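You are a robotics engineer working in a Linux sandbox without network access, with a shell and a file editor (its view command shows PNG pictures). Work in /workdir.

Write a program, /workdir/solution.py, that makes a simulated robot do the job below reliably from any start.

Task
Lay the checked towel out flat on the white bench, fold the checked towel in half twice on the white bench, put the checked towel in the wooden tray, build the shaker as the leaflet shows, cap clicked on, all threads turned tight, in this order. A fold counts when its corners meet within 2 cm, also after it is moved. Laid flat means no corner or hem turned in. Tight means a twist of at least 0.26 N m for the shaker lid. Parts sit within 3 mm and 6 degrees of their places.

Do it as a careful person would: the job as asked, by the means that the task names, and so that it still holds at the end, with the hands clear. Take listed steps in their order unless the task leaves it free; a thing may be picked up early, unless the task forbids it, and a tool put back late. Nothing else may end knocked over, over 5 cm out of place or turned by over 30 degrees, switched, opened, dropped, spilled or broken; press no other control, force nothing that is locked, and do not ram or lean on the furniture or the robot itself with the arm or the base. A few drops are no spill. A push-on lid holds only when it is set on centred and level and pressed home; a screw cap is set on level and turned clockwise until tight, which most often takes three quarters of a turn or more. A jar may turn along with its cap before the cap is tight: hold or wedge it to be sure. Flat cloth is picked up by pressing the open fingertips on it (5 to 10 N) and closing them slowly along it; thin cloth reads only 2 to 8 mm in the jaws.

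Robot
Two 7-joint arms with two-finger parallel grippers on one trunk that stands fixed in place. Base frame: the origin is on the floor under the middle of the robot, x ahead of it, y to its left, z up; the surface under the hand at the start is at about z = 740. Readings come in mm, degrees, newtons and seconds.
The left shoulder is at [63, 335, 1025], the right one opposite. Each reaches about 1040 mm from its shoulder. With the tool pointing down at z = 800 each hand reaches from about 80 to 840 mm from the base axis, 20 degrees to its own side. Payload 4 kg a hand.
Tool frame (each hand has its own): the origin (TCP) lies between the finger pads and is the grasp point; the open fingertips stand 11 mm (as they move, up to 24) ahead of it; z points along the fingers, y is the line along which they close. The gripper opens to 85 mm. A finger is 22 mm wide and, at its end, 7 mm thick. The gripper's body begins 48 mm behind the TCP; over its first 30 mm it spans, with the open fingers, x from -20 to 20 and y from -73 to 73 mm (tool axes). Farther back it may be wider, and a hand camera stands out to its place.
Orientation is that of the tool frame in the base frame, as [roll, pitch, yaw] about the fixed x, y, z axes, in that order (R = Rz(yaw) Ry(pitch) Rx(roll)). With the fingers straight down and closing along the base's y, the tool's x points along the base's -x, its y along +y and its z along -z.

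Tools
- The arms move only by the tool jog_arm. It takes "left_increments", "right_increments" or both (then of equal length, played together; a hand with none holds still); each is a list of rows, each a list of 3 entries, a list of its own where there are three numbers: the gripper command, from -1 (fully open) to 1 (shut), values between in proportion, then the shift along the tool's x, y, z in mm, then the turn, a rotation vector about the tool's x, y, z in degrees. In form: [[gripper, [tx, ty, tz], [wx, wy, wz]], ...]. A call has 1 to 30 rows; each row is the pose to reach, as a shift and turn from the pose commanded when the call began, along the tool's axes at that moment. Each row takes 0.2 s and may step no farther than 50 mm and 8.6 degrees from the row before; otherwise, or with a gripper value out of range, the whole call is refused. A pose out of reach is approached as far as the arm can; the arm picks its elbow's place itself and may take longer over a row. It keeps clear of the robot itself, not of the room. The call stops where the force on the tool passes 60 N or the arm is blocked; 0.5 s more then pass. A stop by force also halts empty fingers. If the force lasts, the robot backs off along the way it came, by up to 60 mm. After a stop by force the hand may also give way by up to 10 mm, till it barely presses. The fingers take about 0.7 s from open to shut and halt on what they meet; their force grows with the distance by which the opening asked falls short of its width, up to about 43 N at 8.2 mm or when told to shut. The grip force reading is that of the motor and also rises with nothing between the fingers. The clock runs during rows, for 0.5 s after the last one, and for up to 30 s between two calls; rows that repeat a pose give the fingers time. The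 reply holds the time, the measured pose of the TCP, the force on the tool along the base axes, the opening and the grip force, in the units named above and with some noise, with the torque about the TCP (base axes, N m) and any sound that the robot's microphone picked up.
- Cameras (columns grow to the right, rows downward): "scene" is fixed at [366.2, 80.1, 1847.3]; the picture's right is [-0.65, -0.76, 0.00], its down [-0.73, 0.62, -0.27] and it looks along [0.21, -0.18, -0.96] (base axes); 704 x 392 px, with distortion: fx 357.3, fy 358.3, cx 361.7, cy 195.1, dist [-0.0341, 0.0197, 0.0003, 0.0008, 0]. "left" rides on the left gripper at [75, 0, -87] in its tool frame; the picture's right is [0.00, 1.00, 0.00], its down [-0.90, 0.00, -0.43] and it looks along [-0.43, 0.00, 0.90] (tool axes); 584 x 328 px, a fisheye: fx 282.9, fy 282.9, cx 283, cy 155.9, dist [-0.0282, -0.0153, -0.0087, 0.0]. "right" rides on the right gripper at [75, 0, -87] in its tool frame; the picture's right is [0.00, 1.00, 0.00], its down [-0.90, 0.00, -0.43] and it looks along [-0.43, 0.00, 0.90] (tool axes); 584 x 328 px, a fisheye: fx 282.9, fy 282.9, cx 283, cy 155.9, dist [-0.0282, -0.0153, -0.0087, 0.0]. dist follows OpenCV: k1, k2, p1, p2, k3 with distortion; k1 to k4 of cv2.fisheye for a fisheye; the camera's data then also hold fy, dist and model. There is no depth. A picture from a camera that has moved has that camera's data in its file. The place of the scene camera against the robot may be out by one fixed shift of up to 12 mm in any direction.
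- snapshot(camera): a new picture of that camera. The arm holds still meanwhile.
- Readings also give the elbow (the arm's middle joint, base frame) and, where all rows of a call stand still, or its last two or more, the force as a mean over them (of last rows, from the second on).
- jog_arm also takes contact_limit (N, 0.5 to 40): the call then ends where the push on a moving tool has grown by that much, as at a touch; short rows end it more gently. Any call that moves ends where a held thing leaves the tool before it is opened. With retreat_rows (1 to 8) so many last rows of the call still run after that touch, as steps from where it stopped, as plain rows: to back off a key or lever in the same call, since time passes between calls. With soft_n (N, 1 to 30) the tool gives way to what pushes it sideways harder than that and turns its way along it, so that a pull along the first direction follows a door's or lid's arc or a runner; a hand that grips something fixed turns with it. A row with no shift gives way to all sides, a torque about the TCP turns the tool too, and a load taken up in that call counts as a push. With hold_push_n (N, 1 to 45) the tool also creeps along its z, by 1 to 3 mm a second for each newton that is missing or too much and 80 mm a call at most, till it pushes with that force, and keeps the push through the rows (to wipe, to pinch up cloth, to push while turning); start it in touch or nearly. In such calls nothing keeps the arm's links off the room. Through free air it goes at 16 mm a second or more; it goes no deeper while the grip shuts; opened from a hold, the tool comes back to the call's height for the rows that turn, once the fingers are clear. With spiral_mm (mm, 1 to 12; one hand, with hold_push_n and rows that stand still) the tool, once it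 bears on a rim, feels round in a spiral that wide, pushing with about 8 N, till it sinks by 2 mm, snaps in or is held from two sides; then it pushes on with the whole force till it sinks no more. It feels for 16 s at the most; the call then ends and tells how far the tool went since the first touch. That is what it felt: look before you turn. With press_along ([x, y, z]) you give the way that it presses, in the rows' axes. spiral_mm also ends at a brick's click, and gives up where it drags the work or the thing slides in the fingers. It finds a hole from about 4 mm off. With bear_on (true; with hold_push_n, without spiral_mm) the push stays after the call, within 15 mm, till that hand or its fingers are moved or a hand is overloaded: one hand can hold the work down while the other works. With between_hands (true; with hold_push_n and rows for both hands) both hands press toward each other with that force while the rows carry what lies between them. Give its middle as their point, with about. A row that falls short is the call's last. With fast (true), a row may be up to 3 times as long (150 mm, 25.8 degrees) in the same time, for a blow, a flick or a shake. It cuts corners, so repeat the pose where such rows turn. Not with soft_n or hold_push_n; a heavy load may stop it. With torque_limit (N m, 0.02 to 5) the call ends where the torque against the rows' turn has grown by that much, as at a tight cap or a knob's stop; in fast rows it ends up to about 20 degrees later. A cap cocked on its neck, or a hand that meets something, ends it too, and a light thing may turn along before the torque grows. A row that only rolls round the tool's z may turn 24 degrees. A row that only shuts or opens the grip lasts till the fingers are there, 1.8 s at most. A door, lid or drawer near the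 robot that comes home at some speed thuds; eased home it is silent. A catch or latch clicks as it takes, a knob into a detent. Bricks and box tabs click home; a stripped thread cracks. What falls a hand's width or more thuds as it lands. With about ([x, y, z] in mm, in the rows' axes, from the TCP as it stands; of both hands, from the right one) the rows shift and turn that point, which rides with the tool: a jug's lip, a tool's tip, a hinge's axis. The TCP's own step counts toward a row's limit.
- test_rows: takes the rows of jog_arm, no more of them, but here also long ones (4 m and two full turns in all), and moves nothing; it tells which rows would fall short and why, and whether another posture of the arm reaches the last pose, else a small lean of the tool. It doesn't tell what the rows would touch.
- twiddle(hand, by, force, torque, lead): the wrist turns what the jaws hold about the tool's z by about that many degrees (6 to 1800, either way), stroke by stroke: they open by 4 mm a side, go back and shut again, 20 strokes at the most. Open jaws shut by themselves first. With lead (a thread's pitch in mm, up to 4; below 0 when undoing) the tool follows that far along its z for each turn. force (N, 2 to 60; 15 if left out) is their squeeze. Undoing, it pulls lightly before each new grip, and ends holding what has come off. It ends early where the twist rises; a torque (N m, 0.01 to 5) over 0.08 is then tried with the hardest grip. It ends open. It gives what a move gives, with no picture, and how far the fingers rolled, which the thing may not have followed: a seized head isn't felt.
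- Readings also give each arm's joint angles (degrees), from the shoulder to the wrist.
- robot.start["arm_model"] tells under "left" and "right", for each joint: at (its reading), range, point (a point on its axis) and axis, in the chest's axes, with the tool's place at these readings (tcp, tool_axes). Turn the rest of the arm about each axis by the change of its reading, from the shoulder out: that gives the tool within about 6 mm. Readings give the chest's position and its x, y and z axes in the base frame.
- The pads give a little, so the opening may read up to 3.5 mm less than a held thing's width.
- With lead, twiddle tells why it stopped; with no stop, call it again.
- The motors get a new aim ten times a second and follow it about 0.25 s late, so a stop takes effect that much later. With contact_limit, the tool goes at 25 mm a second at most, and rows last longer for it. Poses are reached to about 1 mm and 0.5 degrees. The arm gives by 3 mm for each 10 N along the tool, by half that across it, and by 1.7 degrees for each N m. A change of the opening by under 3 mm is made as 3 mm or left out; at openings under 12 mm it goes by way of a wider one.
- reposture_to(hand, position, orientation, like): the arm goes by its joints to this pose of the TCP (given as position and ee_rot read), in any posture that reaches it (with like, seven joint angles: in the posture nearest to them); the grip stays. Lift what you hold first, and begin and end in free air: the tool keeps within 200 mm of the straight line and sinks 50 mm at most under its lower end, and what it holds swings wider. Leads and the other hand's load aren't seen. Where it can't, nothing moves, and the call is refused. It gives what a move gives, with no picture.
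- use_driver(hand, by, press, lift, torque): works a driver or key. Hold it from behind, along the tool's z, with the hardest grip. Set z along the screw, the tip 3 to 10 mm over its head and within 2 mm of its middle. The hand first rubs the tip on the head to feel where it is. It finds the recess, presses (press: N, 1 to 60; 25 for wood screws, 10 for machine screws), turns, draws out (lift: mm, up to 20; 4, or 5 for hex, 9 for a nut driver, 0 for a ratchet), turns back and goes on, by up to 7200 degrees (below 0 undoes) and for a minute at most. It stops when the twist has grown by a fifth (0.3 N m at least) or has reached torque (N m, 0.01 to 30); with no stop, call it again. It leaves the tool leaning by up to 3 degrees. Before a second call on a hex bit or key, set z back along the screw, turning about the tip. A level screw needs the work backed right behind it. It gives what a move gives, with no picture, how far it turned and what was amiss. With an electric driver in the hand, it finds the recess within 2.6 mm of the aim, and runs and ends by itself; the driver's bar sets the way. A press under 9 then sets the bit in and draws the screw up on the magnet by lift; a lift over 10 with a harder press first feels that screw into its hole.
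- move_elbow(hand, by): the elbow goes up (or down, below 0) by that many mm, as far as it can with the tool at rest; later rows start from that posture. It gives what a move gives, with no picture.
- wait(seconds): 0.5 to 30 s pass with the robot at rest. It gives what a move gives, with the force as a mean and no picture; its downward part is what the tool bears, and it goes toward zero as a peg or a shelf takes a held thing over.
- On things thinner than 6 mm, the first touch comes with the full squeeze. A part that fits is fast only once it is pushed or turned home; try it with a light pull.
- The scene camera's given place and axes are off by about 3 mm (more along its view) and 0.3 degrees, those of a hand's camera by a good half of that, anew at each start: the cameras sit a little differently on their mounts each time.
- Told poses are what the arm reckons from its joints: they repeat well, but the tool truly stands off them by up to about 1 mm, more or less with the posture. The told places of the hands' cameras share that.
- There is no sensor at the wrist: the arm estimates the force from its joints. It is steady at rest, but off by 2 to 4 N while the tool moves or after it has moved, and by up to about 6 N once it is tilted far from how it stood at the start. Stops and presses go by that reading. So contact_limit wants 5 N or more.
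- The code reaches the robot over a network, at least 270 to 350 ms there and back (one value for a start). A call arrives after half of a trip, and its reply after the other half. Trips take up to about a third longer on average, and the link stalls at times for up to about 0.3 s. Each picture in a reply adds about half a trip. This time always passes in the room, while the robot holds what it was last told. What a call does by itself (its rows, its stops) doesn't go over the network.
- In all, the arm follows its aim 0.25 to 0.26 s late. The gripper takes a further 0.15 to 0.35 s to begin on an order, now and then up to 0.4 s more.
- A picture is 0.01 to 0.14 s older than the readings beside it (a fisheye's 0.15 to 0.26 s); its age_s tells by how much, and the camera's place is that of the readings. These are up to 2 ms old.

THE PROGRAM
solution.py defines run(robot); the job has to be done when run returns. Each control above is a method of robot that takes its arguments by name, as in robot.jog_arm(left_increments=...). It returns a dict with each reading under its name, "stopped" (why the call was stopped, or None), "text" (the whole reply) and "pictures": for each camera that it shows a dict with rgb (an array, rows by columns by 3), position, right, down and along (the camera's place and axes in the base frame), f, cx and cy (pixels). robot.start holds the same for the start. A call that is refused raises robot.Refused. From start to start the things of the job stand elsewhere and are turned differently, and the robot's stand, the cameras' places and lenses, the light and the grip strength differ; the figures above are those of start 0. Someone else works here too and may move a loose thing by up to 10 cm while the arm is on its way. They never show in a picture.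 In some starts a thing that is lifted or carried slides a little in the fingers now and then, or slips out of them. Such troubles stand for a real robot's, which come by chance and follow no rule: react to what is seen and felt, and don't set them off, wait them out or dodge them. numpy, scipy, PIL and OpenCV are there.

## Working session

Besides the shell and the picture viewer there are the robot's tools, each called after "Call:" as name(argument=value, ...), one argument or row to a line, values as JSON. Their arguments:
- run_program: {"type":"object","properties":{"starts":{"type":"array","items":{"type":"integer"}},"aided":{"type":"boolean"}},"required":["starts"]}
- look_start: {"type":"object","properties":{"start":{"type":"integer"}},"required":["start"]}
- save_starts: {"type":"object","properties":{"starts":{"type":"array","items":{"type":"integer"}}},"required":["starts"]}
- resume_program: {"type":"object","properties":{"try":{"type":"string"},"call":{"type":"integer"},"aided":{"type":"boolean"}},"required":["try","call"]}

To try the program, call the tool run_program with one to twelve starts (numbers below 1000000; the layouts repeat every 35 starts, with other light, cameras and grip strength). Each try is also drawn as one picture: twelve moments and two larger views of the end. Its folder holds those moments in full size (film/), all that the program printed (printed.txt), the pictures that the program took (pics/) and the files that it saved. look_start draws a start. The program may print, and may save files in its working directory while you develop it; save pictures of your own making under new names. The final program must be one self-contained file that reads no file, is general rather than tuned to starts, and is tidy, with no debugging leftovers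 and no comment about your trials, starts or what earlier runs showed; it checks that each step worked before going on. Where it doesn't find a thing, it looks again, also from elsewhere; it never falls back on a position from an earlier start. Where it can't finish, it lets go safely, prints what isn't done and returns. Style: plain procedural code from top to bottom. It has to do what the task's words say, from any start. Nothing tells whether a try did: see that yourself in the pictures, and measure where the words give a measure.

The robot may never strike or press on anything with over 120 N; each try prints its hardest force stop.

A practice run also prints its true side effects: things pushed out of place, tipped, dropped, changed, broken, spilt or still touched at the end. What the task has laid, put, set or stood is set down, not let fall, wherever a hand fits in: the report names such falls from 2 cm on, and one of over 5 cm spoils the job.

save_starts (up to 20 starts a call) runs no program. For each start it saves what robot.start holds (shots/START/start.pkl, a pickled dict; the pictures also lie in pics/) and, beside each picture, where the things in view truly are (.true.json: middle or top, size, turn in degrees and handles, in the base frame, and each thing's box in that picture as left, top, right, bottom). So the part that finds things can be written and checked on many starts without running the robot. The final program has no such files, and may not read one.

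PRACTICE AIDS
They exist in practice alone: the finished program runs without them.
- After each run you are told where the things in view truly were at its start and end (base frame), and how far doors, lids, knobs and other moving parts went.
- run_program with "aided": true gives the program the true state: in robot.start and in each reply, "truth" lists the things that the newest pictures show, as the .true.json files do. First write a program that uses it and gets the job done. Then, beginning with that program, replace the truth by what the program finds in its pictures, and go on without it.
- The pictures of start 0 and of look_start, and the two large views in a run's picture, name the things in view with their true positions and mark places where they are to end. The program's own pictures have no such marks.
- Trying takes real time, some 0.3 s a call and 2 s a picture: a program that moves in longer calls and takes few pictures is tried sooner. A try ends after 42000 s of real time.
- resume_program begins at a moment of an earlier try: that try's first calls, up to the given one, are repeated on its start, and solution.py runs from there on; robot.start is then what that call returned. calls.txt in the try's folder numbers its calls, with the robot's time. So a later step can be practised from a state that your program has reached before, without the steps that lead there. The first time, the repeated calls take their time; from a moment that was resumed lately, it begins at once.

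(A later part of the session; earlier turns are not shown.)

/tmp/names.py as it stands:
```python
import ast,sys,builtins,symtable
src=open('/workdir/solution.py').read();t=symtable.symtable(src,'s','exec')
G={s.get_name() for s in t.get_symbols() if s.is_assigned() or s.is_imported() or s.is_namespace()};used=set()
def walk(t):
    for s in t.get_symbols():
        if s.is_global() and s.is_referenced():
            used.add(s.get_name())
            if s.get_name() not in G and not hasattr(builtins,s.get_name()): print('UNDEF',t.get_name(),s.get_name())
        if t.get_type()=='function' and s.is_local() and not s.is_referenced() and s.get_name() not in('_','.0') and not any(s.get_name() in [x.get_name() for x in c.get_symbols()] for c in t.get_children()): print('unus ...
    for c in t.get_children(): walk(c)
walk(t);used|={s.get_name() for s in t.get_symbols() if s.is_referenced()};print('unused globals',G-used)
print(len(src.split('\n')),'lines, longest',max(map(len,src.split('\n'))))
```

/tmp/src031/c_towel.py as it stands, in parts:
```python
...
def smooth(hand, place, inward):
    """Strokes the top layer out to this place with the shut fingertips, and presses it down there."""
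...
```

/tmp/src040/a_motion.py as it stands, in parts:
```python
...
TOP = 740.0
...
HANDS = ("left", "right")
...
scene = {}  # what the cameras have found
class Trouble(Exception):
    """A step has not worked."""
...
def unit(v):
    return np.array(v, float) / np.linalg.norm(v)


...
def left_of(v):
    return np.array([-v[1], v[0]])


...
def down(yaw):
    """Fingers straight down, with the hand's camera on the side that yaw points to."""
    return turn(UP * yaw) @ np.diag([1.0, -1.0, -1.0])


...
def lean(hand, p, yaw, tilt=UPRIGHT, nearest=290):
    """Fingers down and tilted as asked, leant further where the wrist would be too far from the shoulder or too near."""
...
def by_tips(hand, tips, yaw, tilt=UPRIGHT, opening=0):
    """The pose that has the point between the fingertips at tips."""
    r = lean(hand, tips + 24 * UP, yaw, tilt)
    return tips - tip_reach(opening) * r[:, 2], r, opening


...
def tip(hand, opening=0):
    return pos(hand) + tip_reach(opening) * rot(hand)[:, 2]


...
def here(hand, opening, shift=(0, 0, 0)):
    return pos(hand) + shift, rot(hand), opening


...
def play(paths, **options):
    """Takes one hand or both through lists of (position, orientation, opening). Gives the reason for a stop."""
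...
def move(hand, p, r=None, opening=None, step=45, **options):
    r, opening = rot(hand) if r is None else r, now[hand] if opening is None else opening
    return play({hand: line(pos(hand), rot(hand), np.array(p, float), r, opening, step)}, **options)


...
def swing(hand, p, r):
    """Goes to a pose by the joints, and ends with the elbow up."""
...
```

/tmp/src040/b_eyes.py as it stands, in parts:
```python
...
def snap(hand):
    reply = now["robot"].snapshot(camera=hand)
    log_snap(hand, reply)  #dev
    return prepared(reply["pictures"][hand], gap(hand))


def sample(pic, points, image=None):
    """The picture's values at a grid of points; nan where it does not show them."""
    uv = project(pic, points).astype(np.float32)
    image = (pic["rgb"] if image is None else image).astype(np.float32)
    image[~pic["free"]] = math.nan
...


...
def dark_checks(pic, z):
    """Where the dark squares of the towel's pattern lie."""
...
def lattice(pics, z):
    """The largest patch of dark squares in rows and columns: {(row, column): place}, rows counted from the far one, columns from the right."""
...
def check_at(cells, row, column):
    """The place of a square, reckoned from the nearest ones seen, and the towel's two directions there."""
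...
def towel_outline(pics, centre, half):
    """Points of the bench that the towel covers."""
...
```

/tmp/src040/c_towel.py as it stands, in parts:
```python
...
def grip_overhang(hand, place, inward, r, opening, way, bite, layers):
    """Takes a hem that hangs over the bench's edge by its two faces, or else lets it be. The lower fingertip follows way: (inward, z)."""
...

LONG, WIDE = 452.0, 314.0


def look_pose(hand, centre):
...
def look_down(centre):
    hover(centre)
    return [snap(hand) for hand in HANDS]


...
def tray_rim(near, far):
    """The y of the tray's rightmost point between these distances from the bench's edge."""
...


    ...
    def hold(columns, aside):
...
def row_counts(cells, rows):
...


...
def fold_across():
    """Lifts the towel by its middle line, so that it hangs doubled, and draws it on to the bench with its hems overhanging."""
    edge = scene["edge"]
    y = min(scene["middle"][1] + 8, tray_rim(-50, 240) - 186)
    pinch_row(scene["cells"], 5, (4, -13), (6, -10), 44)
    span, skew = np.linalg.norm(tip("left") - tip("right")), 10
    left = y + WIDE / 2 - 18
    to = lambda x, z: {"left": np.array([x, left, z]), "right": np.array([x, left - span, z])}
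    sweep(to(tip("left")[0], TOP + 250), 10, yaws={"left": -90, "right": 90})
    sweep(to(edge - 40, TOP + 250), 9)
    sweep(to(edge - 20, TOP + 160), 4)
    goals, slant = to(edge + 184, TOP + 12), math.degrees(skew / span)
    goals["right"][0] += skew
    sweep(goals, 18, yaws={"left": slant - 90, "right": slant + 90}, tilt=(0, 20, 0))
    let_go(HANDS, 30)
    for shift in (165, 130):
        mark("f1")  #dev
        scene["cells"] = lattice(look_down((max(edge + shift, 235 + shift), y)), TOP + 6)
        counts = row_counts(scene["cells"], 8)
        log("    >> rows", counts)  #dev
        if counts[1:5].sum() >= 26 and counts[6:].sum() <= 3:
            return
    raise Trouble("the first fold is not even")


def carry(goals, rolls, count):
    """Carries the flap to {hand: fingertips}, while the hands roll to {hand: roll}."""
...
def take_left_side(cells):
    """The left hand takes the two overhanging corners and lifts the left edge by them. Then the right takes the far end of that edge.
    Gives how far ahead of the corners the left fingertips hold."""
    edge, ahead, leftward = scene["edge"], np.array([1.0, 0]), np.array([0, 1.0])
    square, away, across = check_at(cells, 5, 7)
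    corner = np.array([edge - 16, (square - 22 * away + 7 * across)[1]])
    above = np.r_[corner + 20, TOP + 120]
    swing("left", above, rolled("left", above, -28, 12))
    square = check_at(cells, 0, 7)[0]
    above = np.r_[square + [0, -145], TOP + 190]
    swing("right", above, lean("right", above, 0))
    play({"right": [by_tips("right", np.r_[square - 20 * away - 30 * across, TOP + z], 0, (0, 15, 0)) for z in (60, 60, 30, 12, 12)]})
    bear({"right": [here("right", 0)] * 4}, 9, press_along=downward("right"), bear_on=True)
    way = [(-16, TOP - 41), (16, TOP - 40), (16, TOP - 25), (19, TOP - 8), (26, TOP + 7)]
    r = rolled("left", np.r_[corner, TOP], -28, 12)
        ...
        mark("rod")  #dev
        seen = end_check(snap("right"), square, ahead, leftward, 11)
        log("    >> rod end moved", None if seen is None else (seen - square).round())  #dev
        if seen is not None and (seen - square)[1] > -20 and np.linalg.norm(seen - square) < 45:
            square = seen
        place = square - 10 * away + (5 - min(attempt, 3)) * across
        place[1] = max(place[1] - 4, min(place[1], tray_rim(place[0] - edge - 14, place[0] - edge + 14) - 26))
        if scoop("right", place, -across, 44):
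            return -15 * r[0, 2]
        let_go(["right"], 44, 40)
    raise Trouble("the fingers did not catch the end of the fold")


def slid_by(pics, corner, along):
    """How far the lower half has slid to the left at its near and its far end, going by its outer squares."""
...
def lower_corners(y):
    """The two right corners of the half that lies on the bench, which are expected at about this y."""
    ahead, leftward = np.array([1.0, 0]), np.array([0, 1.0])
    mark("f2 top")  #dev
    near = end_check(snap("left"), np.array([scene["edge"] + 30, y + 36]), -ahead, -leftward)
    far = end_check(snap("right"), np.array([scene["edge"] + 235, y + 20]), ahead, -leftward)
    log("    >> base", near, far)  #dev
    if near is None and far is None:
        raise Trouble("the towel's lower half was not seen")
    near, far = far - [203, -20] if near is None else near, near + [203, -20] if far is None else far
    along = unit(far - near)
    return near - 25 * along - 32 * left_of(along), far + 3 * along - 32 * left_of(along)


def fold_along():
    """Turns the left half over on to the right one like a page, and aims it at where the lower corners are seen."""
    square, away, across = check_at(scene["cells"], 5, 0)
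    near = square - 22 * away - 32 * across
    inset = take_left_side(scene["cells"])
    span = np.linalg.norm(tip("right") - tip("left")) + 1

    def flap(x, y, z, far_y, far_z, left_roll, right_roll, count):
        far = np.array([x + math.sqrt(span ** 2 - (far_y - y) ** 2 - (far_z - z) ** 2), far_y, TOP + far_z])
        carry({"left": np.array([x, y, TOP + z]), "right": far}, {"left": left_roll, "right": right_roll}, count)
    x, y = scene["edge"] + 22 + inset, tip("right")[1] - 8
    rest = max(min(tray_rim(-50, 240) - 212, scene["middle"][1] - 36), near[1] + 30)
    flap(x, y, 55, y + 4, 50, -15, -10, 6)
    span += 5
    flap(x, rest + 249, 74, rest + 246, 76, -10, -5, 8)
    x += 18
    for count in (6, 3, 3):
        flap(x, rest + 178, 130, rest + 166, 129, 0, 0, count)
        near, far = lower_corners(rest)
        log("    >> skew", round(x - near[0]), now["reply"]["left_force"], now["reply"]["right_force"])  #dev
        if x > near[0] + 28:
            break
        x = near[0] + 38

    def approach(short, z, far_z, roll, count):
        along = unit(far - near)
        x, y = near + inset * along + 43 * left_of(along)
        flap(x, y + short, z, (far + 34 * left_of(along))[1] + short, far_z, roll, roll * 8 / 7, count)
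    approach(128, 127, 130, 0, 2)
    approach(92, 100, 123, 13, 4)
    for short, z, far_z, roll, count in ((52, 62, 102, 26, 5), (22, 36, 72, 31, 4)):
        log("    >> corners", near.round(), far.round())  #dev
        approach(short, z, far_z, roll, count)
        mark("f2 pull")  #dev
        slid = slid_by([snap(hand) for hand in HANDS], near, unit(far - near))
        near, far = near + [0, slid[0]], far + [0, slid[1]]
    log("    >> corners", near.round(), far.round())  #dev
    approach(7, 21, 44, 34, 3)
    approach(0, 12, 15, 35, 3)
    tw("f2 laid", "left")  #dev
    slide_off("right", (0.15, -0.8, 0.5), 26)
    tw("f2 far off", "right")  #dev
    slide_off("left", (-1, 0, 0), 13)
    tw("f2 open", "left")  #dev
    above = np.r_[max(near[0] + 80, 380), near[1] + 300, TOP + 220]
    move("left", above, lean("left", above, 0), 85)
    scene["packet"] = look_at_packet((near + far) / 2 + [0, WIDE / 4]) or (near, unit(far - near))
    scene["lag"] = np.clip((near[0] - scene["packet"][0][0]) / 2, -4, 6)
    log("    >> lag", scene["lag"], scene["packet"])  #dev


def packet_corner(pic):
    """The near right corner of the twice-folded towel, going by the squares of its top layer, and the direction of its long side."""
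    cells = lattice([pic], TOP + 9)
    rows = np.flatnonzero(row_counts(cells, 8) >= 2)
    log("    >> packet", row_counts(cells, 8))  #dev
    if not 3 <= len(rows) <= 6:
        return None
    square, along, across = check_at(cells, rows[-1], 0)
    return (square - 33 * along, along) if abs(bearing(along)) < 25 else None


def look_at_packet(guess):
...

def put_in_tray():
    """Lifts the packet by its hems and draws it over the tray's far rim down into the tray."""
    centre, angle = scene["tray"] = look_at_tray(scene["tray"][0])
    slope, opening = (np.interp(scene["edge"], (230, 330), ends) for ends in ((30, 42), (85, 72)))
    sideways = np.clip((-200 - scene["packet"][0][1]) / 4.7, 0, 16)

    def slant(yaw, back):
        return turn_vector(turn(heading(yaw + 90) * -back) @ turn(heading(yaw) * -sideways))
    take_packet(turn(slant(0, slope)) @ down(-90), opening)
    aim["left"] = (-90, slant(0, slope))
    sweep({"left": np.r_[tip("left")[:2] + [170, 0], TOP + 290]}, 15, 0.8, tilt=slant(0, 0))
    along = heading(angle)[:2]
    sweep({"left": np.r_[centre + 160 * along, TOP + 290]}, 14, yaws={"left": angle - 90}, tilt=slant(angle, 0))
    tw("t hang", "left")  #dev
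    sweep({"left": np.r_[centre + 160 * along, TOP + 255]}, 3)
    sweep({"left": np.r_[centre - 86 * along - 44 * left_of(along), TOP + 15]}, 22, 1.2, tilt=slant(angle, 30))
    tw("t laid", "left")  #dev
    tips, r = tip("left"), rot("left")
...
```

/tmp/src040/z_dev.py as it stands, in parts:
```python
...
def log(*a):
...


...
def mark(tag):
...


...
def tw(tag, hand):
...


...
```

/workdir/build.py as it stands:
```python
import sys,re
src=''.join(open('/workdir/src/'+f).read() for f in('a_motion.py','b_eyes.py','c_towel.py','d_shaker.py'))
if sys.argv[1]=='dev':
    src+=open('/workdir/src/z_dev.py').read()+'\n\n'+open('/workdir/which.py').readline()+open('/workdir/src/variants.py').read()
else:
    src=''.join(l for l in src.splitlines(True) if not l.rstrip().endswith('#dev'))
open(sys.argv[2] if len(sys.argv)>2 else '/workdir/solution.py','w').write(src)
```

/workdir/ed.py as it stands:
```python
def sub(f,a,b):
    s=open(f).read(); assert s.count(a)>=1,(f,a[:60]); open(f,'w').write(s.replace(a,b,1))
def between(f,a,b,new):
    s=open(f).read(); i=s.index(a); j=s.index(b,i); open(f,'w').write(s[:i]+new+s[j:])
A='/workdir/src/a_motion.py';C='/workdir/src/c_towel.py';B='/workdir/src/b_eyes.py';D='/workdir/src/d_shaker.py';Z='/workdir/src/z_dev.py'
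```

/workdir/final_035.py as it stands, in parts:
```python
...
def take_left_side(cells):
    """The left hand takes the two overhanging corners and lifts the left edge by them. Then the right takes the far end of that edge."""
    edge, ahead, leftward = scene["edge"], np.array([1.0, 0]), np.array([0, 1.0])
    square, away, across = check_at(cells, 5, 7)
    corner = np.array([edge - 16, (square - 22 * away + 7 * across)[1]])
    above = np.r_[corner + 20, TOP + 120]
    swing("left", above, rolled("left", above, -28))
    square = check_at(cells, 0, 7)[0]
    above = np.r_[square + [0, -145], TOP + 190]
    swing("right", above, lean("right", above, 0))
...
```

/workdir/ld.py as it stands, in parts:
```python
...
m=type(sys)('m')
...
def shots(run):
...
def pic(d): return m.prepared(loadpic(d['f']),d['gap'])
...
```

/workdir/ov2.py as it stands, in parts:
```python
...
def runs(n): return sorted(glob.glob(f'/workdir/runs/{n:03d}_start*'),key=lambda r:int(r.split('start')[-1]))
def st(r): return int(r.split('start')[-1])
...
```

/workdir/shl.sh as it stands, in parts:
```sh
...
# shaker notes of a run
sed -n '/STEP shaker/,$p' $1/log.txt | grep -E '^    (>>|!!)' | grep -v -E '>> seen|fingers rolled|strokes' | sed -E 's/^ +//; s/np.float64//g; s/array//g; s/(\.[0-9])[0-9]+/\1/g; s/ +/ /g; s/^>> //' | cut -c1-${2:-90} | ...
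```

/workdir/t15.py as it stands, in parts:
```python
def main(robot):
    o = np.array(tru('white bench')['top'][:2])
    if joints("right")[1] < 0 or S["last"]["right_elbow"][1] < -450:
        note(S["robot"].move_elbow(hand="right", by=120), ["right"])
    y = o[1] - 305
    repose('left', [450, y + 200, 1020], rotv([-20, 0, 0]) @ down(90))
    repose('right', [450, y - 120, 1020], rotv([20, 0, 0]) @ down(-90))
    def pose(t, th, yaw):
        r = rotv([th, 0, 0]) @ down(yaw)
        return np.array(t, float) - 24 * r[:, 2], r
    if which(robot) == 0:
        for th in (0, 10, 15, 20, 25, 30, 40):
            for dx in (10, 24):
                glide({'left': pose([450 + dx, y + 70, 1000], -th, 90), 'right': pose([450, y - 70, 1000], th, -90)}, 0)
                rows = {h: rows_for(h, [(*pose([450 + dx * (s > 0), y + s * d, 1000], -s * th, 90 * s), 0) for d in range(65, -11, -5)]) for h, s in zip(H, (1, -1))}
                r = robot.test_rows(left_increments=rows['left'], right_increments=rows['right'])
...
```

View /tmp/v.png

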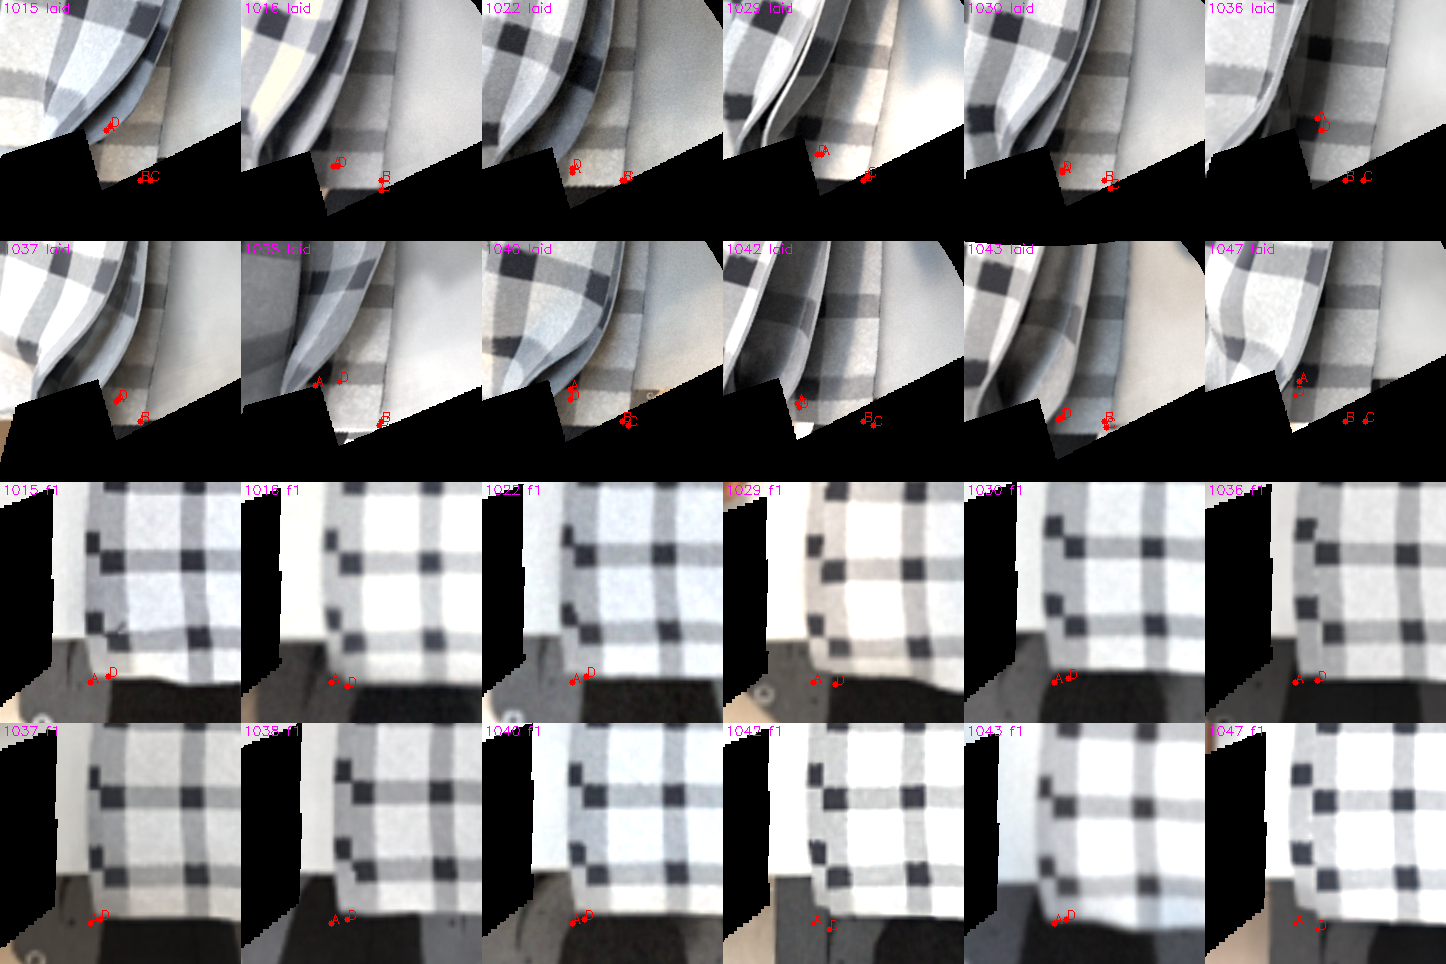

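```bash
cd /workdir; cat > /tmp/k2.py <<'EOF'
import sys;sys.path.insert(0,'/workdir')
from ov2 import *
from ld import m
exec('''
def stripes_end(pic, start, along, outward):
    offsets = np.arange(-18, 20.0)
    points = np.array([[np.r_[start + along * k + outward * s, TOP + 3] for s in offsets] for k in np.arange(0, 66, 1.5)])
    grey = cv2.blur(np.log(sample(pic, points).mean(-1) + 0.05), (1, 3))
    dips = np.nan_to_num(np.minimum(grey[:-14], grey[14:]) - grey[7:-7]).max(0)
    striped = np.flatnonzero((dips[:-1] > 0.16) & (dips[1:] > 0.16))
    return (offsets[striped[-1] + 1] if len(striped) else None), dips
''',m.__dict__)
n=int(sys.argv[1])
for r in runs(n):
    S=shots(r);L=open(r+'/log.txt').read()
    e=float(re.search(r'>> scene \[.*?\] (\S+)',L)[1])
    k=re.findall(r'>> corners \[(.*?)\] \[(.*?)\]',L)
    if not k: continue
    near,far=np.array(k[-1][0].split(),float),np.array(k[-1][1].split(),float);al=m.unit(far-near)
    d=[d for d in S if d['tag']=='f2 laid'][0]
    s0=max(3,e+4-near[0]);out=-m.left_of(al)
    o,dips=m.stripes_end(pic(d),near+al*s0,al,out)
    tr=[round((d['T'][i][:2]-near)@out,1) for i in (1,2)]
    d=[d for d in S if d['tag']=='f1' and d['cam']=='left'][-1]
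    y0=d['T'][0][1]
    o2,dips2=m.stripes_end(pic(d),np.array([e+2,y0]),np.array([1.,0]),np.array([0,1.]))
    print(st(r),o,tr,'|',o2,d['T'][3][1]-y0, (dips*10).round().astype(int)[10:],(dips2*10).round().astype(int)[14:28])
EOF
python3 /tmp/k2.py 40 | sed 's/np.float64//g'; python3 /tmp/k2.py 39 | sed 's/np.float64//g'
```

```text
1015 1.0 [(0.3), (5.1)] | 3.0 -9 [2 2 4 6 3 2 2 2 2 2 1 1 1 0 0 0 0 0 0 0 0 0 0 0 0 0 0 0] [ 8 11 12 11 11 10  5  2  0  0  0  0  0  0]
1016 3.0 [(3.4), (4.0)] | 4.0 -8 [2 2 2 2 2 3 3 2 3 3 2 3 1 0 0 0 0 0 0 0 0 0 0 0 0 0 0 0] [ 5  8  9 10 10 10  8  5  2  1  0  0  0  0]
1022 3.0 [(3.5), (4.5)] | 6.0 -7 [2 3 3 3 3 3 3 3 3 3 3 3 0 0 0 0 0 0 0 0 0 0 0 0 0 0 0 0] [10  9  7  4  6  8 11 11  9  6  3  1  0  0]
1029 0.0 [(1.0), (2.5)] | 4.0 -11 [2 3 3 3 3 3 3 3 3 0 0 0 0 0 0 0 0 0 0 0 0 0 0 0 0 0 0 0] [ 8 10 10 10 10 10 10  5  2  0  0  0  0  0]
1030 3.0 [(-2.6), (0.9)] | 6.0 -7 [2 2 3 3 3 3 3 3 3 3 3 4 1 0 0 0 0 0 0 0 0 0 0 0 0 0 0 0] [ 5  8 11 11 10 11 11 10  7  4  2  1  0  0]
1036 7.0 [(-2.2), (6.6)] | 1.0 -11 [3 3 3 3 3 3 3 3 3 3 3 3 3 3 3 4 1 0 0 0 0 0 0 0 0 0 0 0] [10 10 10  8  5  2  1  0  0  0  0  0  0  0]
1037 -2.0 [(-7.8), (-7.8)] | 1.0 -5 [2 2 2 3 3 2 2 0 0 0 0 0 0 0 0 0 0 0 0 0 0 0 0 0 0 0 0 0] [ 7 11 12 10  6  2  0  0  0  0  0  0  0  0]
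1038 2.0 [(1.9), (1.1)] | -1.0 -8 [3 3 3 3 3 3 3 3 3 3 2 0 0 0 0 0 0 0 0 0 0 0 0 0 0 0 0 0] [11 11  6  2  0  0  0  0  0  0  0  0  0  0]
1040 8.0 [(7.9), (11.2)] | 2.0 -6 [4 4 3 5 3 3 3 3 3 3 3 3 3 3 3 3 3 1 0 0 0 0 0 0 0 0 0 0] [10 11 11 11 12  8  4  1  0  0  0  0  0  0]
1042 8.0 [(11.5), (16.7)] | 3.0 -8 [3 3 3 2 2 3 3 3 3 3 3 2 2 3 2 2 2 1 3 1 1 1 0 0 0 0 0 0] [11 11 11 11 11 11  7  3  1  0  0  0  0  0]
1043 4.0 [(1.2), (2.5)] | 8.0 -6 [2 3 3 3 3 3 3 3 3 3 3 3 3 1 1 1 0 0 0 0 0 0 0 0 0 0 0 0] [10 10 10  8  5  3  4  8 10 10  8  6  3  1]
1047 11.0 [(5.4), (15.3)] | 2.0 -11 [3 3 3 3 3 3 3 3 3 3 2 2 2 2 2 2 3 2 3 2 1 2 0 0 0 0 0 0] [10 10 10 11 12  9  4  1  0  0  0  0  0  0]
17 4.0 [(-5.2), (-0.2)] | 0.0 -8 [ 6  5  6  1  2  2  2  3  2  3  3  3  3  0  0 -1 -1  0  0  0  0  0  0  0
  0  0  0  0] [11 11 10  8  4  1  0  0  0  0  0  0  0  0]
1018 11.0 [(6.0), (15.5)] | 2.0 -12 [6 6 7 8 8 2 3 3 3 3 3 3 3 3 3 3 3 3 3 3 1 0 0 0 0 0 0 0] [10 10 10 11  9  8  4  0  0  0  0  0  0  0]
1024 0.0 [(-5.2), (-4.1)] | 0.0 -8 [1 2 3 3 3 3 3 3 3 1 0 0 0 0 0 0 0 0 0 0 0 0 0 0 0 0 0 0] [10 10  8  6  3  1  1  0  0  0  0  0  0  0]
1025 -3.0 [(-14.7), (-10.6)] | 4.0 -12 [3 3 3 3 2 3 0 0 0 0 0 0 0 0 0 0 0 0 0 0 0 0 0 0 0 0 0 0] [11 11 11 11 11 11 11  8  4  1  0  0  0  0]
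1026 -1.0 [(-4.2), (0.0)] | 3.0 -6 [3 3 3 3 3 3 3 3 1 0 0 0 0 0 0 0 0 0 0 0 0 0 0 0 0 0 0 0] [ 5 11 11 11 11 11 10  4  1  0  0  0  0  0]
1028 -2.0 [(-3.4), (-4.3)] | 4.0 -9 [3 3 3 3 3 3 3 1 0 0 0 0 0 0 0 0 0 0 0 0 0 0 0 0 0 0 0 0] [ 6  3  4  8 10 11 10  7  3  1  0  0  0  0]
1031 15.0 [(14.6), (22.5)] | 3.0 -10 [16 19 16 14  7  3  2  4  5  5  6  5  0  0  1  2  2  3  2  3  3  3  3  2
  1  3  0  1] [10 10 10 10 11 11  6  2  1  0  0  0  0  0]
1033 -2.0 [(-5.0), (-1.3)] | 4.0 -10 [3 3 3 3 3 2 3 0 0 0 0 0 0 0 0 0 0 0 0 0 0 0 0 0 0 0 0 0] [10 10 10 10 10 10 10  8  5  1  0  0  0  0]
1035 8.0 [(1.1), (7.2)] | 0.0 -11 [ 5  5  5  5  5  5  5  5  7 10  9  9  9  8  6  4  3  0  0  0  0  0  0  0
  0  0  0  0] [10 11 11 11  4  1  1  0  0  0  0  0  0  0]
1044 6.0 [(-6.0), (-0.1)] | 1.0 -9 [ 1  1  3  6  6  7  7  4  4  5  2  2  2  3  3  0  0  0  0  0  0  0 -1  0
  0  0  0  0] [11 12 12 11  7  4  1  0  0  0  0  0  0  0]
1045 4.0 [(4.5), (7.6)] | 4.0 -8 [3 3 2 3 3 3 3 2 2 2 2 2 3 0 0 0 0 0 0 0 0 0 0 0 0 0 0 0] [ 6  9 11 11 11 11  9  6  3  1  0  0  0  0]
```

```bash
cd /workdir; cat > /tmp/s5.py <<'EOF'
import sys,re,glob,ast,numpy as np
from scipy.spatial.transform import Rotation as R
for N in sys.argv[1:]:
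  for d in sorted(glob.glob(f'/workdir/runs/{N}_*')):
    L=open(d+'/log.txt').read()
    if 'STEP putting' not in L: continue
    e=float(re.search(r'>> scene \[.*?\] (\S+)',L)[1])
    L=L[L.index('STEP putting'):].split('STEP shaker')[0].split('\n')
    print('==',d[-4:],round(e));last=None;n=0
    for l in L:
        m=re.match(r'\d+ t \S+ l (\[.*?\]) (\[.*?\]) F (\[.*?\]) gap (\S+)',l)
        if m:
            r=R.from_euler('xyz',ast.literal_eval(m[2]),degrees=True).as_matrix();g=float(m[4]);t=np.array(ast.literal_eval(m[1]))+(np.sqrt(57**2-(g/2-5.5)**2)-33)*r[:,2]
            lo=min((t+s*r[:,1]*g/2 for s in(1,-1)),key=lambda p:p[2])
        m=re.match(r'\s+TW (.*?) (\d+) (\[\[.*\]\]) \S+ (\S+)',l)
        if m:
            c=np.array(ast.literal_eval(m[3]))
            s=f"  {m[1]:9s} B {(c[1]-[round(e),round(lo[1]),740])} C {c[2]-c[1]} D {c[3]-c[1]} A {c[0]-c[1]} top {float(m[4])-740:.0f}"
            if m[1]=='t pushed': last=s
            elif m[1] in('under','missed') and n<2:
                if last: print(last);last=None
                print(s,'finger',round(lo[0]-e));n+=1
            elif m[1]=='end': print(s);break
EOF
python3 /tmp/s5.py 040 | sed 's/  */ /g; s/\[ /[/g'
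```

```text
== 1015 330
 t pushed B [-9 -30 1] C [0 -4 2] D [11 -1 3] A [7 3 3] top 24
 under B [-8 -29 6] C [0 -6 1] D [10 -5 0] A [6 -3 1] top 26 finger -3
 missed B [-5 -29 8] C [0 -4 1] D [6 -7 -1] A [1 -7 2] top 26 finger 1
 end B [163 -67 7] C [2 1 2] D [1 1 3] A [-22 -6 0] top 31
== 1016 380
 t pushed B [-8 -41 1] C [-5 0 1] D [-2 -3 2] A [-3 11 16] top 32
 under B [-8 -42 6] C [-4 0 4] D [-1 -5 2] A [-3 11 15] top 32 finger -4
 end B [109 -44 7] C [-2 1 2] D [-2 -6 2] A [-8 14 9] top 33
== 1022 330
 t pushed B [-13 -40 1] C [0 -1 1] D [-5 5 4] A [-6 16 5] top 33
 under B [-12 -45 9] C [0 -1 2] D [-5 5 5] A [-7 15 10] top 33 finger -3
 end B [191 -9 7] C [3 -1 2] D [-1 2 4] A [-2 16 4] top 40
== 1029 279
 t pushed B [-20 -42 -1] C [2 -2 1] D [1 4 3] A [0 14 8] top 31
 under B [-15 -42 17] C [1 -2 1] D [1 4 5] A [-4 16 9] top 33 finger -3
 end B [108 -74 7] C [5 0 2] D [1 3 11] A [-20 8 3] top 32
== 1030 382
 t pushed B [-21 -52 -4] C [-4 -3 1] D [-5 4 2] A [-6 10 3] top 39
 under B [-19 -45 16] C [-4 -3 3] D [-4 -1 6] A [-4 5 9] top 39 finger -3
 end B [169 -92 7] C [0 -3 2] D [-1 -4 3] A [-7 4 4] top 32
== 1036 332
 t pushed B [-10 -27 1] C [0 -9 1] D [14 0 3] A [15 -3 3] top 48
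 under B [-7 -28 11] C [-1 -9 0] D [12 -2 -4] A [13 -4 -4] top 48 finger -3
 missed B [-4 -27 17] C [0 -10 3] D [9 -5 -5] A [5 -8 0] top 48 finger 1
 end B [134 -44 7] C [0 -7 1] D [11 -4 3] A [5 -9 4] top 53
== 1037 330
 t pushed B [-18 -36 -8] C [-2 -2 7] D [-1 -9 9] A [-4 2 10] top 35
 under B [-15 -29 19] C [0 -1 2] D [1 -8 3] A [-1 2 8] top 35 finger -3
 end B [129 -48 7] C [1 0 2] D [2 -9 2] A [-2 4 5] top 32
== 1038 332
 t pushed B [-16 -43 -13] C [-7 -2 9] D [-1 -14 13] A [-1 -7 15] top 27
 under B [-22 -51 4] C [-1 -4 12] D [4 -17 8] A [5 -11 11] top 29 finger -3
 end B [177 -81 7] C [9 -3 5] D [16 -10 25] A [11 -6 22] top 32
== 1040 380
 t pushed B [-13 -52 -1] C [-1 -2 2] D [-2 18 5] A [-1 19 7] top 26
 under B [-13 -50 1] C [0 -4 8] D [1 13 12] A [1 11 13] top 27 finger -3
 end B [210 -73 7] C [1 -1 1] D [0 15 3] A [-4 12 5] top 30
== 1042 382
 t pushed B [-18 -34 -51] C [-2 -5 0] D [-6 -8 2] A [-14 0 8] top 25
 under B [-12 -25 -13] C [0 -5 3] D [-1 -9 6] A [-2 -1 15] top 45 finger -3
 missed B [-18 -26 -2] C [1 -5 1] D [-1 -6 3] A [6 1 9] top 28 finger -1
== 1043 328
 t pushed B [-1 -51 1] C [-3 -1 2] D [-6 11 4] A [-8 18 5] top 29
 under B [-1 -50 1] C [-3 -1 2] D [-6 12 3] A [-5 10 4] top 29 finger -3
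 missed B [-4 -53 1] C [-3 0 2] D [-3 16 15] A [-5 9 17] top 28 finger 2
 end B [357 32 7] C [-149 -112 0] D [-157 -94 1] A [-164 -99 2] top 55
== 1047 382
 t pushed B [-19 -32 -1] C [-1 -11 0] D [0 10 4] A [5 5 7] top 26
 under B [-15 -32 16] C [-2 -10 2] D [2 8 5] A [20 -10 -5] top 33 finger -4
 end B [87 -53 7] C [2 -9 0] D [0 11 4] A [20 -9 8] top 30
```

```bash
cd /workdir; cat > /tmp/e41.py <<'EOF'
import sys; sys.path.insert(0,'/workdir')
from ed import *
open(B,'a').write('''

def stripes_end(pic, start, along, outward):
    """How far outward from a line along the towel's side its first cross stripe ends; 0 where that does not show."""
    offsets = np.arange(-18, 22.0)
    points = np.array([[np.r_[start + along * k + outward * s, TOP + 3] for s in offsets] for k in np.arange(0, 60, 1.5)])
    grey = cv2.blur(np.log(sample(pic, points).mean(-1) + 0.05), (1, 3))
    dips = np.nan_to_num(np.minimum(grey[:-14], grey[14:]) - grey[7:-7]).max(0)
    striped = np.flatnonzero((dips[:-1] > 0.16) & (dips[1:] > 0.16))
    return offsets[striped[-1] + 1] if len(striped) and striped[-1] < len(offsets) - 3 else 0


def checks_shift(pics, place, expected):
    """How far the squares about this place have moved from one picture to the other, if that is near what is expected."""
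    before, after = (np.reshape(dark_checks(pic, TOP + 9), (-1, 2)) for pic in pics)
    steps = (after[:, None] - before[np.linalg.norm(before - place, axis=1) < 90]).reshape(-1, 2)
    steps = steps[np.linalg.norm(steps - expected, axis=1) < 18]
    log("    >> shift", np.round(expected), len(steps), np.median(steps, 0).round() if len(steps) else None)  #dev
    return np.median(steps, 0) if len(steps) >= 2 else np.array(expected)
''')
sub(C,'''        scene["cells"] = lattice(look_down((max(edge + shift, 235 + shift), y)), TOP + 6)
''','''        scene["views"] = look_down((max(edge + shift, 235 + shift), y))
        scene["cells"] = lattice(scene["views"], TOP + 6)
''')
sub(C,'''takes the far end of that edge.
    Gives how far ahead of the corners the left fingertips hold."""''','''takes the far end of that edge."""''')
sub(C,'''    corner = np.array([edge - 16, (square - 22 * away + 7 * across)[1]])
''','''    side = (square + 13 * across)[1]
    corner = np.array([edge - 16, side - 6 + stripes_end(scene["views"][0], np.array([edge - 2, side]), ahead, leftward)])
    log("    >> left side", round(corner[1] + 6 - side))  #dev
''')
sub(C,"            return -15 * r[0, 2]\n","            return\n")
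sub(C,'''y + 20]), ahead, -leftward)''','''y + 30]), ahead, -leftward)''')
between(C,'''    inset = take_left_side''','''    tw("f2 laid"''','''    take_left_side(scene["cells"])
    edge, span = scene["edge"], np.linalg.norm(tip("right") - tip("left")) + 1

    def flap(x, y, z, far_y, far_z, left_roll, right_roll, count):
        far = np.array([x + math.sqrt(span ** 2 - (far_y - y) ** 2 - (far_z - z) ** 2), far_y, TOP + far_z])
        carry({"left": np.array([x, y, TOP + z]), "right": far}, {"left": left_roll, "right": right_roll}, count)
    y = tip("right")[1] - 8
    rest = max(min(tray_rim(-50, 240) - 222, scene["middle"][1] - 36), near[1] + 30)
    flap(edge + X1, y, 55, y + 4, 50, -15, -10, 6)
    span = np.clip(span + 11, 204, 211)
    flap(edge + X1, rest + 245, 74, rest + 268, 76, -10, -5, 8)
    flap(edge + X3, rest + 174, 130, rest + 192, 129, 0, 0, 6)
    near, far = lower_corners(rest)

    def approach(short, z, far_z, roll, count):
        log("    >> corners", near.round(), far.round())  #dev
        flap(near[0] + 9, near[1] + 37 + short, z, far[1] + 34 + short, far_z, roll, roll * 8 / 7, count)
    approach(128, 127, 130, 0, 2)
    approach(92, 100, 123, 13, 4)
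    for step in ((52, 62, 102, 26, 5), (22, 36, 72, 31, 4)):
        approach(*step)
        mark("f2 pull")  #dev
        slid = slid_by([snap(hand) for hand in HANDS], near, unit(far - near))
        near, far = near + [0, slid[0]], far + [0, slid[1]]
    for step in ((7, 21, 44, 34, 3), (1, 14, 22, 35, 2)):
        approach(*step)
        along = unit(far - near)
        mark("f2 low")  #dev
        near = near + [0, 1.5 - stripes_end(snap("left"), near + along * max(-2, edge - 6 - near[0]), along, -left_of(along))]
    approach(0, 12, 15, 35, 2)
''')
between(C,'''    scene["packet"] = look_at_packet(''','''def packet_corner''','''    scene["packet"] = near, unit(far - near)
    check_packet(near)


''')
between(C,'''def packet_corner''','''def put_in_tray''','''def check_packet(corner):
    """The squares of the top layer must lie in rows that end about over this corner of the lower one."""
    middle = corner + [LONG / 4, WIDE / 4]
    for shift, height in ((25, 230), (-20, 190), (-60, 150)):
        p = np.r_[middle + [shift, 0], TOP + height]
        move("right", p, lean("right", p, 0), 85)
        mark("packet")  #dev
        pic = snap("right")
        cells = lattice([pic], TOP + 9)
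        rows = np.flatnonzero(row_counts(cells, 8) >= 2)
        log("    >> packet", row_counts(cells, 8))  #dev
        if 3 <= len(rows) <= 6 and np.linalg.norm(check_at(cells, rows[-1], 0)[0] - corner - [33, 0]) < 55:
            return
    if towel_outline([pic], middle, 200) is None:
        raise Trouble("the folded towel was not found")
    print("The folded towel's top layer is not smooth.")


def take_packet(r):
    """The right hand slides the packet a little over the bench's edge, and the left takes all its layers there."""
    edge, (corner, along) = scene["edge"], scene["packet"]
    x, y = corner + along * LONG / 2 + left_of(along) * (WIDE / 4 - 5) + [32, 0]
    aside, above = np.array([x, y - 170, TOP + 220]), np.array([edge - 12, corner[1] + 30, TOP + 130])
    move("right", aside, lean("right", aside, 0), 70)
    swing("left", above, r)
    play({"right": [by_tips("right", np.array([x, y, TOP + z]), 0, opening=70) for z in (90, 60, 25, 8, 2, 2)]})
    mark("t pushed")  #dev
    pic, free, overhang, shy = snap("left"), 17, 22, np.interp(edge, (230, 330), (6, 0))
    for _ in range(10):
        short = corner[0] - edge + overhang
        log("    >> short", round(short), corner.round())  #dev
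        if short > 3:
            shifts = np.linspace(0, short + free, 3 + int(short + free) // 4)
            play({"right": [here("right", 70, (-shift, 0, 0)) for shift in (*shifts[1:], shifts[-1])]})
            free = 0
        else:
            deep = min(edge - 7 - corner[0], 27)
            depth = 22 if deep < 21 or edge < 260 else 32
            way = [(-12, TOP - depth), (deep - shy, TOP - depth + 1), (deep - 0.7 * shy, TOP - depth / 2), (deep, TOP - 4), (deep + 5, TOP + 10)]
            if grip_overhang("left", corner + [0, 30], np.array([1.0, 0]), r, 85, way, deep + 9 + shy, 4):
                tw("t pinched", "left")  #dev
                play({"right": [here("right", 70, shift) for shift in ((6, 0, 8), (8, 0, 50), (40, -200, 190))]})
                return
            move("left", above)
            overhang = min(overhang + 4, 30, edge - 205)
        mark("t pushed")  #dev
        before, pic = pic, snap("left")
        corner = corner + checks_shift((before, pic), corner + [50, 45], (-0.8 * max(short, 0), 0))
    raise Trouble("the fingers did not catch all the layers")


''')
sub(C,'''    slope, opening = (np.interp(scene["edge"], (230, 330), ends) for ends in ((30, 42), (85, 72)))
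''','''    slope = np.interp(scene["edge"], (230, 330), (30, 42))
''')
sub(C,"@ down(-90), opening)\n    aim","@ down(-90))\n    aim")
sub(C,"LONG, WIDE = 452.0, 314.0\n","LONG, WIDE = 452.0, 314.0\nX1, X3 = 42, 32  #dev\n")
EOF
python3 /tmp/e41.py; cat > src/variants.py <<'EOF'
CAP = 1e9
TOWEL_ONLY = True
VARIANTS = {s: dict(X1=12, X3=14) for s in (0, 2, 9, 17, 23, 27)}
EOF
python3 build.py dev && python3 /tmp/names.py | grep -v unused; python3 /tmp/names.py | tail -5; sed -n '/^def take_left_side/,/^def slid_by/p' src/c_towel.py
```

```text
1836 lines, longest 5734
unused press_cap step
unused let_go_safely ahead
unused log_reply control
unused globals {'run'}
1836 lines, longest 5734
def take_left_side(cells):
    """The left hand takes the two overhanging corners and lifts the left edge by them. Then the right takes the far end of that edge."""
    edge, ahead, leftward = scene["edge"], np.array([1.0, 0]), np.array([0, 1.0])
    square, away, across = check_at(cells, 5, 7)
    side = (square + 13 * across)[1]
    corner = np.array([edge - 16, side - 6 + stripes_end(scene["views"][0], np.array([edge - 2, side]), ahead, leftward)])
    log("    >> left side", round(corner[1] + 6 - side))  #dev
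    above = np.r_[corner + 20, TOP + 120]
    swing("left", above, rolled("left", above, -28, 12))
    square = check_at(cells, 0, 7)[0]
    above = np.r_[square + [0, -145], TOP + 190]
    swing("right", above, lean("right", above, 0))
    play({"right": [by_tips("right", np.r_[square - 20 * away - 30 * across, TOP + z], 0, (0, 15, 0)) for z in (60, 60, 30, 12, 12)]})
    bear({"right": [here("right", 0)] * 4}, 9, press_along=downward("right"), bear_on=True)
    way = [(-16, TOP - 41), (16, TOP - 40), (16, TOP - 25), (19, TOP - 8), (26, TOP + 7)]
    r = rolled("left", np.r_[corner, TOP], -28, 12)
    if not any(grip_overhang("left", corner + shift, -leftward, r, 85, way, 35, 2) for shift in ((0, 0), (1, 4), (2, -4), (0, 9))):
        raise Trouble("the fingers did not catch the two corners")
    tw("c shut", "left")  #dev
    move("right", pos("right") + 25 * UP, step=10)
    now.update({"left roll": -28, "right roll": 0})
    carry({"left": tip("left") + [3 - 75 * rot("left")[0, 2], -13, 53]}, {"left": -15}, 6)
    for attempt in range(5):
        above = np.r_[square + [0, -10], TOP + 120]
        move("right", above, lean("right", above, 0), 80)
        mark("rod")  #dev
        seen = end_check(snap("right"), square, ahead, leftward, 11)
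        log("    >> rod end moved", None if seen is None else (seen - square).round())  #dev
        if seen is not None and (seen - square)[1] > -20 and np.linalg.norm(seen - square) < 45:
            square = seen
        place = square - 10 * away + (5 - min(attempt, 3)) * across
        place[1] = max(place[1] - 4, min(place[1], tray_rim(place[0] - edge - 14, place[0] - edge + 14) - 26))
        if scoop("right", place, -across, 44):
            return
        let_go(["right"], 44, 40)
    raise Trouble("the fingers did not catch the end of the fold")


def slid_by(pics, corner, along):
```

```bash
cd /workdir; cat > /tmp/k3.py <<'EOF'
import sys;sys.path.insert(0,'/workdir')
from ov2 import *
from ld import m
m.log=lambda *a:print(*a,end=' ')
for n in (39,40):
  for r in runs(n):
    S=[d for d in shots(r) if d['tag']=='t pushed']
    for a,b in zip(S,S[1:]):
        tr=(b['T'][1:3]-a['T'][1:3]).mean(0)
        s=m.checks_shift((pic(a),pic(b)),a['T'][1][:2]+[50,45],(0.8*tr[0],0))
        print(st(r),'true',tr.round(),s.round())
EOF
python3 /tmp/k3.py
```

```text
    >> shift [-10.   0.] 11 [-14.  -2.] 17 true [-12.  -4.  -6.] [-14.  -2.]
    >> shift [-10.   0.] 14 [-13.  -1.] 1024 true [-13.  -2.  -0.] [-13.  -1.]
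    >> shift [-10.   0.] 10 [-21.   2.] 1025 true [-12.   4. -23.] [-21.   2.]
    >> shift [-9.  0.] 11 [-12.  -2.] 1026 true [-12.  -2.  -0.] [-12.  -2.]
    >> shift [-3.  0.] 11 [-6. -0.] 1026 true [-4. -0. -8.] [-6. -0.]
    >> shift [-10.   0.] 16 [-13.  -0.] 1028 true [-12.  -1.   0.] [-13.  -0.]
    >> shift [-3.  0.] 14 [-6. -1.] 1031 true [-4. -1. -4.] [-6. -1.]
    >> shift [-2.  0.] 14 [-7. -1.] 1031 true [-2. -2. -8.] [-7. -1.]
    >> shift [7. 0.] 6 [20. -1.] 1031 true [  9.  -1. -18.] [20. -1.]
    >> shift [2. 0.] 11 [-9.  1.] 1031 true [ 3. -2. -3.] [-9.  1.]
    >> shift [3. 0.] 14 [-10.   2.] 1031 true [ 4. -4.  0.] [-10.   2.]
    >> shift [3. 0.] 9 [18. -2.] 1031 true [  4.  -2. -18.] [18. -2.]
    >> shift [-11.   0.] 15 [-17.  -1.] 1033 true [-14.  -2. -12.] [-17.  -1.]
    >> shift [-9.  0.] 16 [-10.  -1.] 1045 true [-11.   0.   0.] [-10.  -1.]
    >> shift [0. 0.] 6 [-7.  2.] 1015 true [ 0.  1. -0.] [-7.  2.]
    >> shift [-9.  0.] 8 [-25.  -2.] 1015 true [-11.  -2.  -8.] [-25.  -2.]
    >> shift [-16.   0.] 12 [-22.  -3.] 1030 true [-20.  -4.  -6.] [-22.  -3.]
    >> shift [-4.  0.] 6 [-10.  -2.] 1036 true [-6.  0. -0.] [-10.  -2.]
    >> shift [-7.  0.] 20 [-10.  -1.] 1037 true [-9. -0. -6.] [-10.  -1.]
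    >> shift [-8.  0.] 11 [-15.  -4.] 1038 true [-10.  -6. -10.] [-15.  -4.]
    >> shift [-3.  0.] 11 [-9. -2.] 1042 true [ -4.   4. -52.] [-9. -2.]
    >> shift [-1.  0.] 14 [-8.  3.] 1042 true [-1. -4. 36.] [-8.  3.]
    >> shift [-0.  0.] 15 [-5.  0.] 1042 true [-0.  1. -4.] [-5.  0.]
    >> shift [3. 0.] 7 [13. -4.] 1042 true [  4.   4. -56.] [13. -4.]
    >> shift [4. 0.] 7 [-13.  -0.] 1042 true [  4.  -8. -10.] [-13.  -0.]
    >> shift [-4.  0.] 8 [-14.  -1.] 1043 true [-5. -2. -0.] [-14.  -1.]
```

```bash
cd /workdir; cat > /tmp/e42.py <<'EOF'
import sys; sys.path.insert(0,'/workdir')
from ed import *
between(C,'''    mark("t pushed")  #dev
    pic, free''','''    raise Trouble("the fingers did not catch all the layers")''','''    free, overhang, shy = 17, 22, np.interp(edge, (230, 330), (6, 0))
    for _ in range(4):
        mark("t pushed")  #dev
        pics = [snap("left")]
        while corner[0] > edge - overhang + 3 and len(pics) < 5:
            short = corner[0] - edge + overhang
            log("    >> short", round(short), corner.round())  #dev
            shifts = np.linspace(0, short + free, 3 + int(short + free) // 4)
            play({"right": [here("right", 70, (-shift, 0, 0)) for shift in (*shifts[1:], shifts[-1])]})
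            pics.append(snap("left"))
            corner, free = corner + checks_shift(pics[-2:], corner + [50, 45], (-0.8 * short, 0)), 0
        log("    >> hem", corner.round())  #dev
        deep = min(edge - 7 - corner[0], 27)
        depth = 22 if deep < 21 or edge < 260 else 32
        way = [(-12, TOP - depth), (deep - shy, TOP - depth + 1), (deep - 0.7 * shy, TOP - depth / 2), (deep, TOP - 4), (deep + 5, TOP + 10)]
        if grip_overhang("left", corner + [0, 30], np.array([1.0, 0]), r, 85, way, deep + 9 + shy, 4):
            tw("t pinched", "left")  #dev
            play({"right": [here("right", 70, shift) for shift in ((6, 0, 8), (8, 0, 50), (40, -200, 190))]})
            return
        move("left", above)
        overhang = min(overhang + 5, 32, edge - 205)
''')
EOF
python3 /tmp/e42.py; python3 build.py dev && python3 /tmp/names.py | grep -v unused; rm -rf /tmp/src041; cp -r src /tmp/src041
```

```text
1835 lines, longest 5734
```

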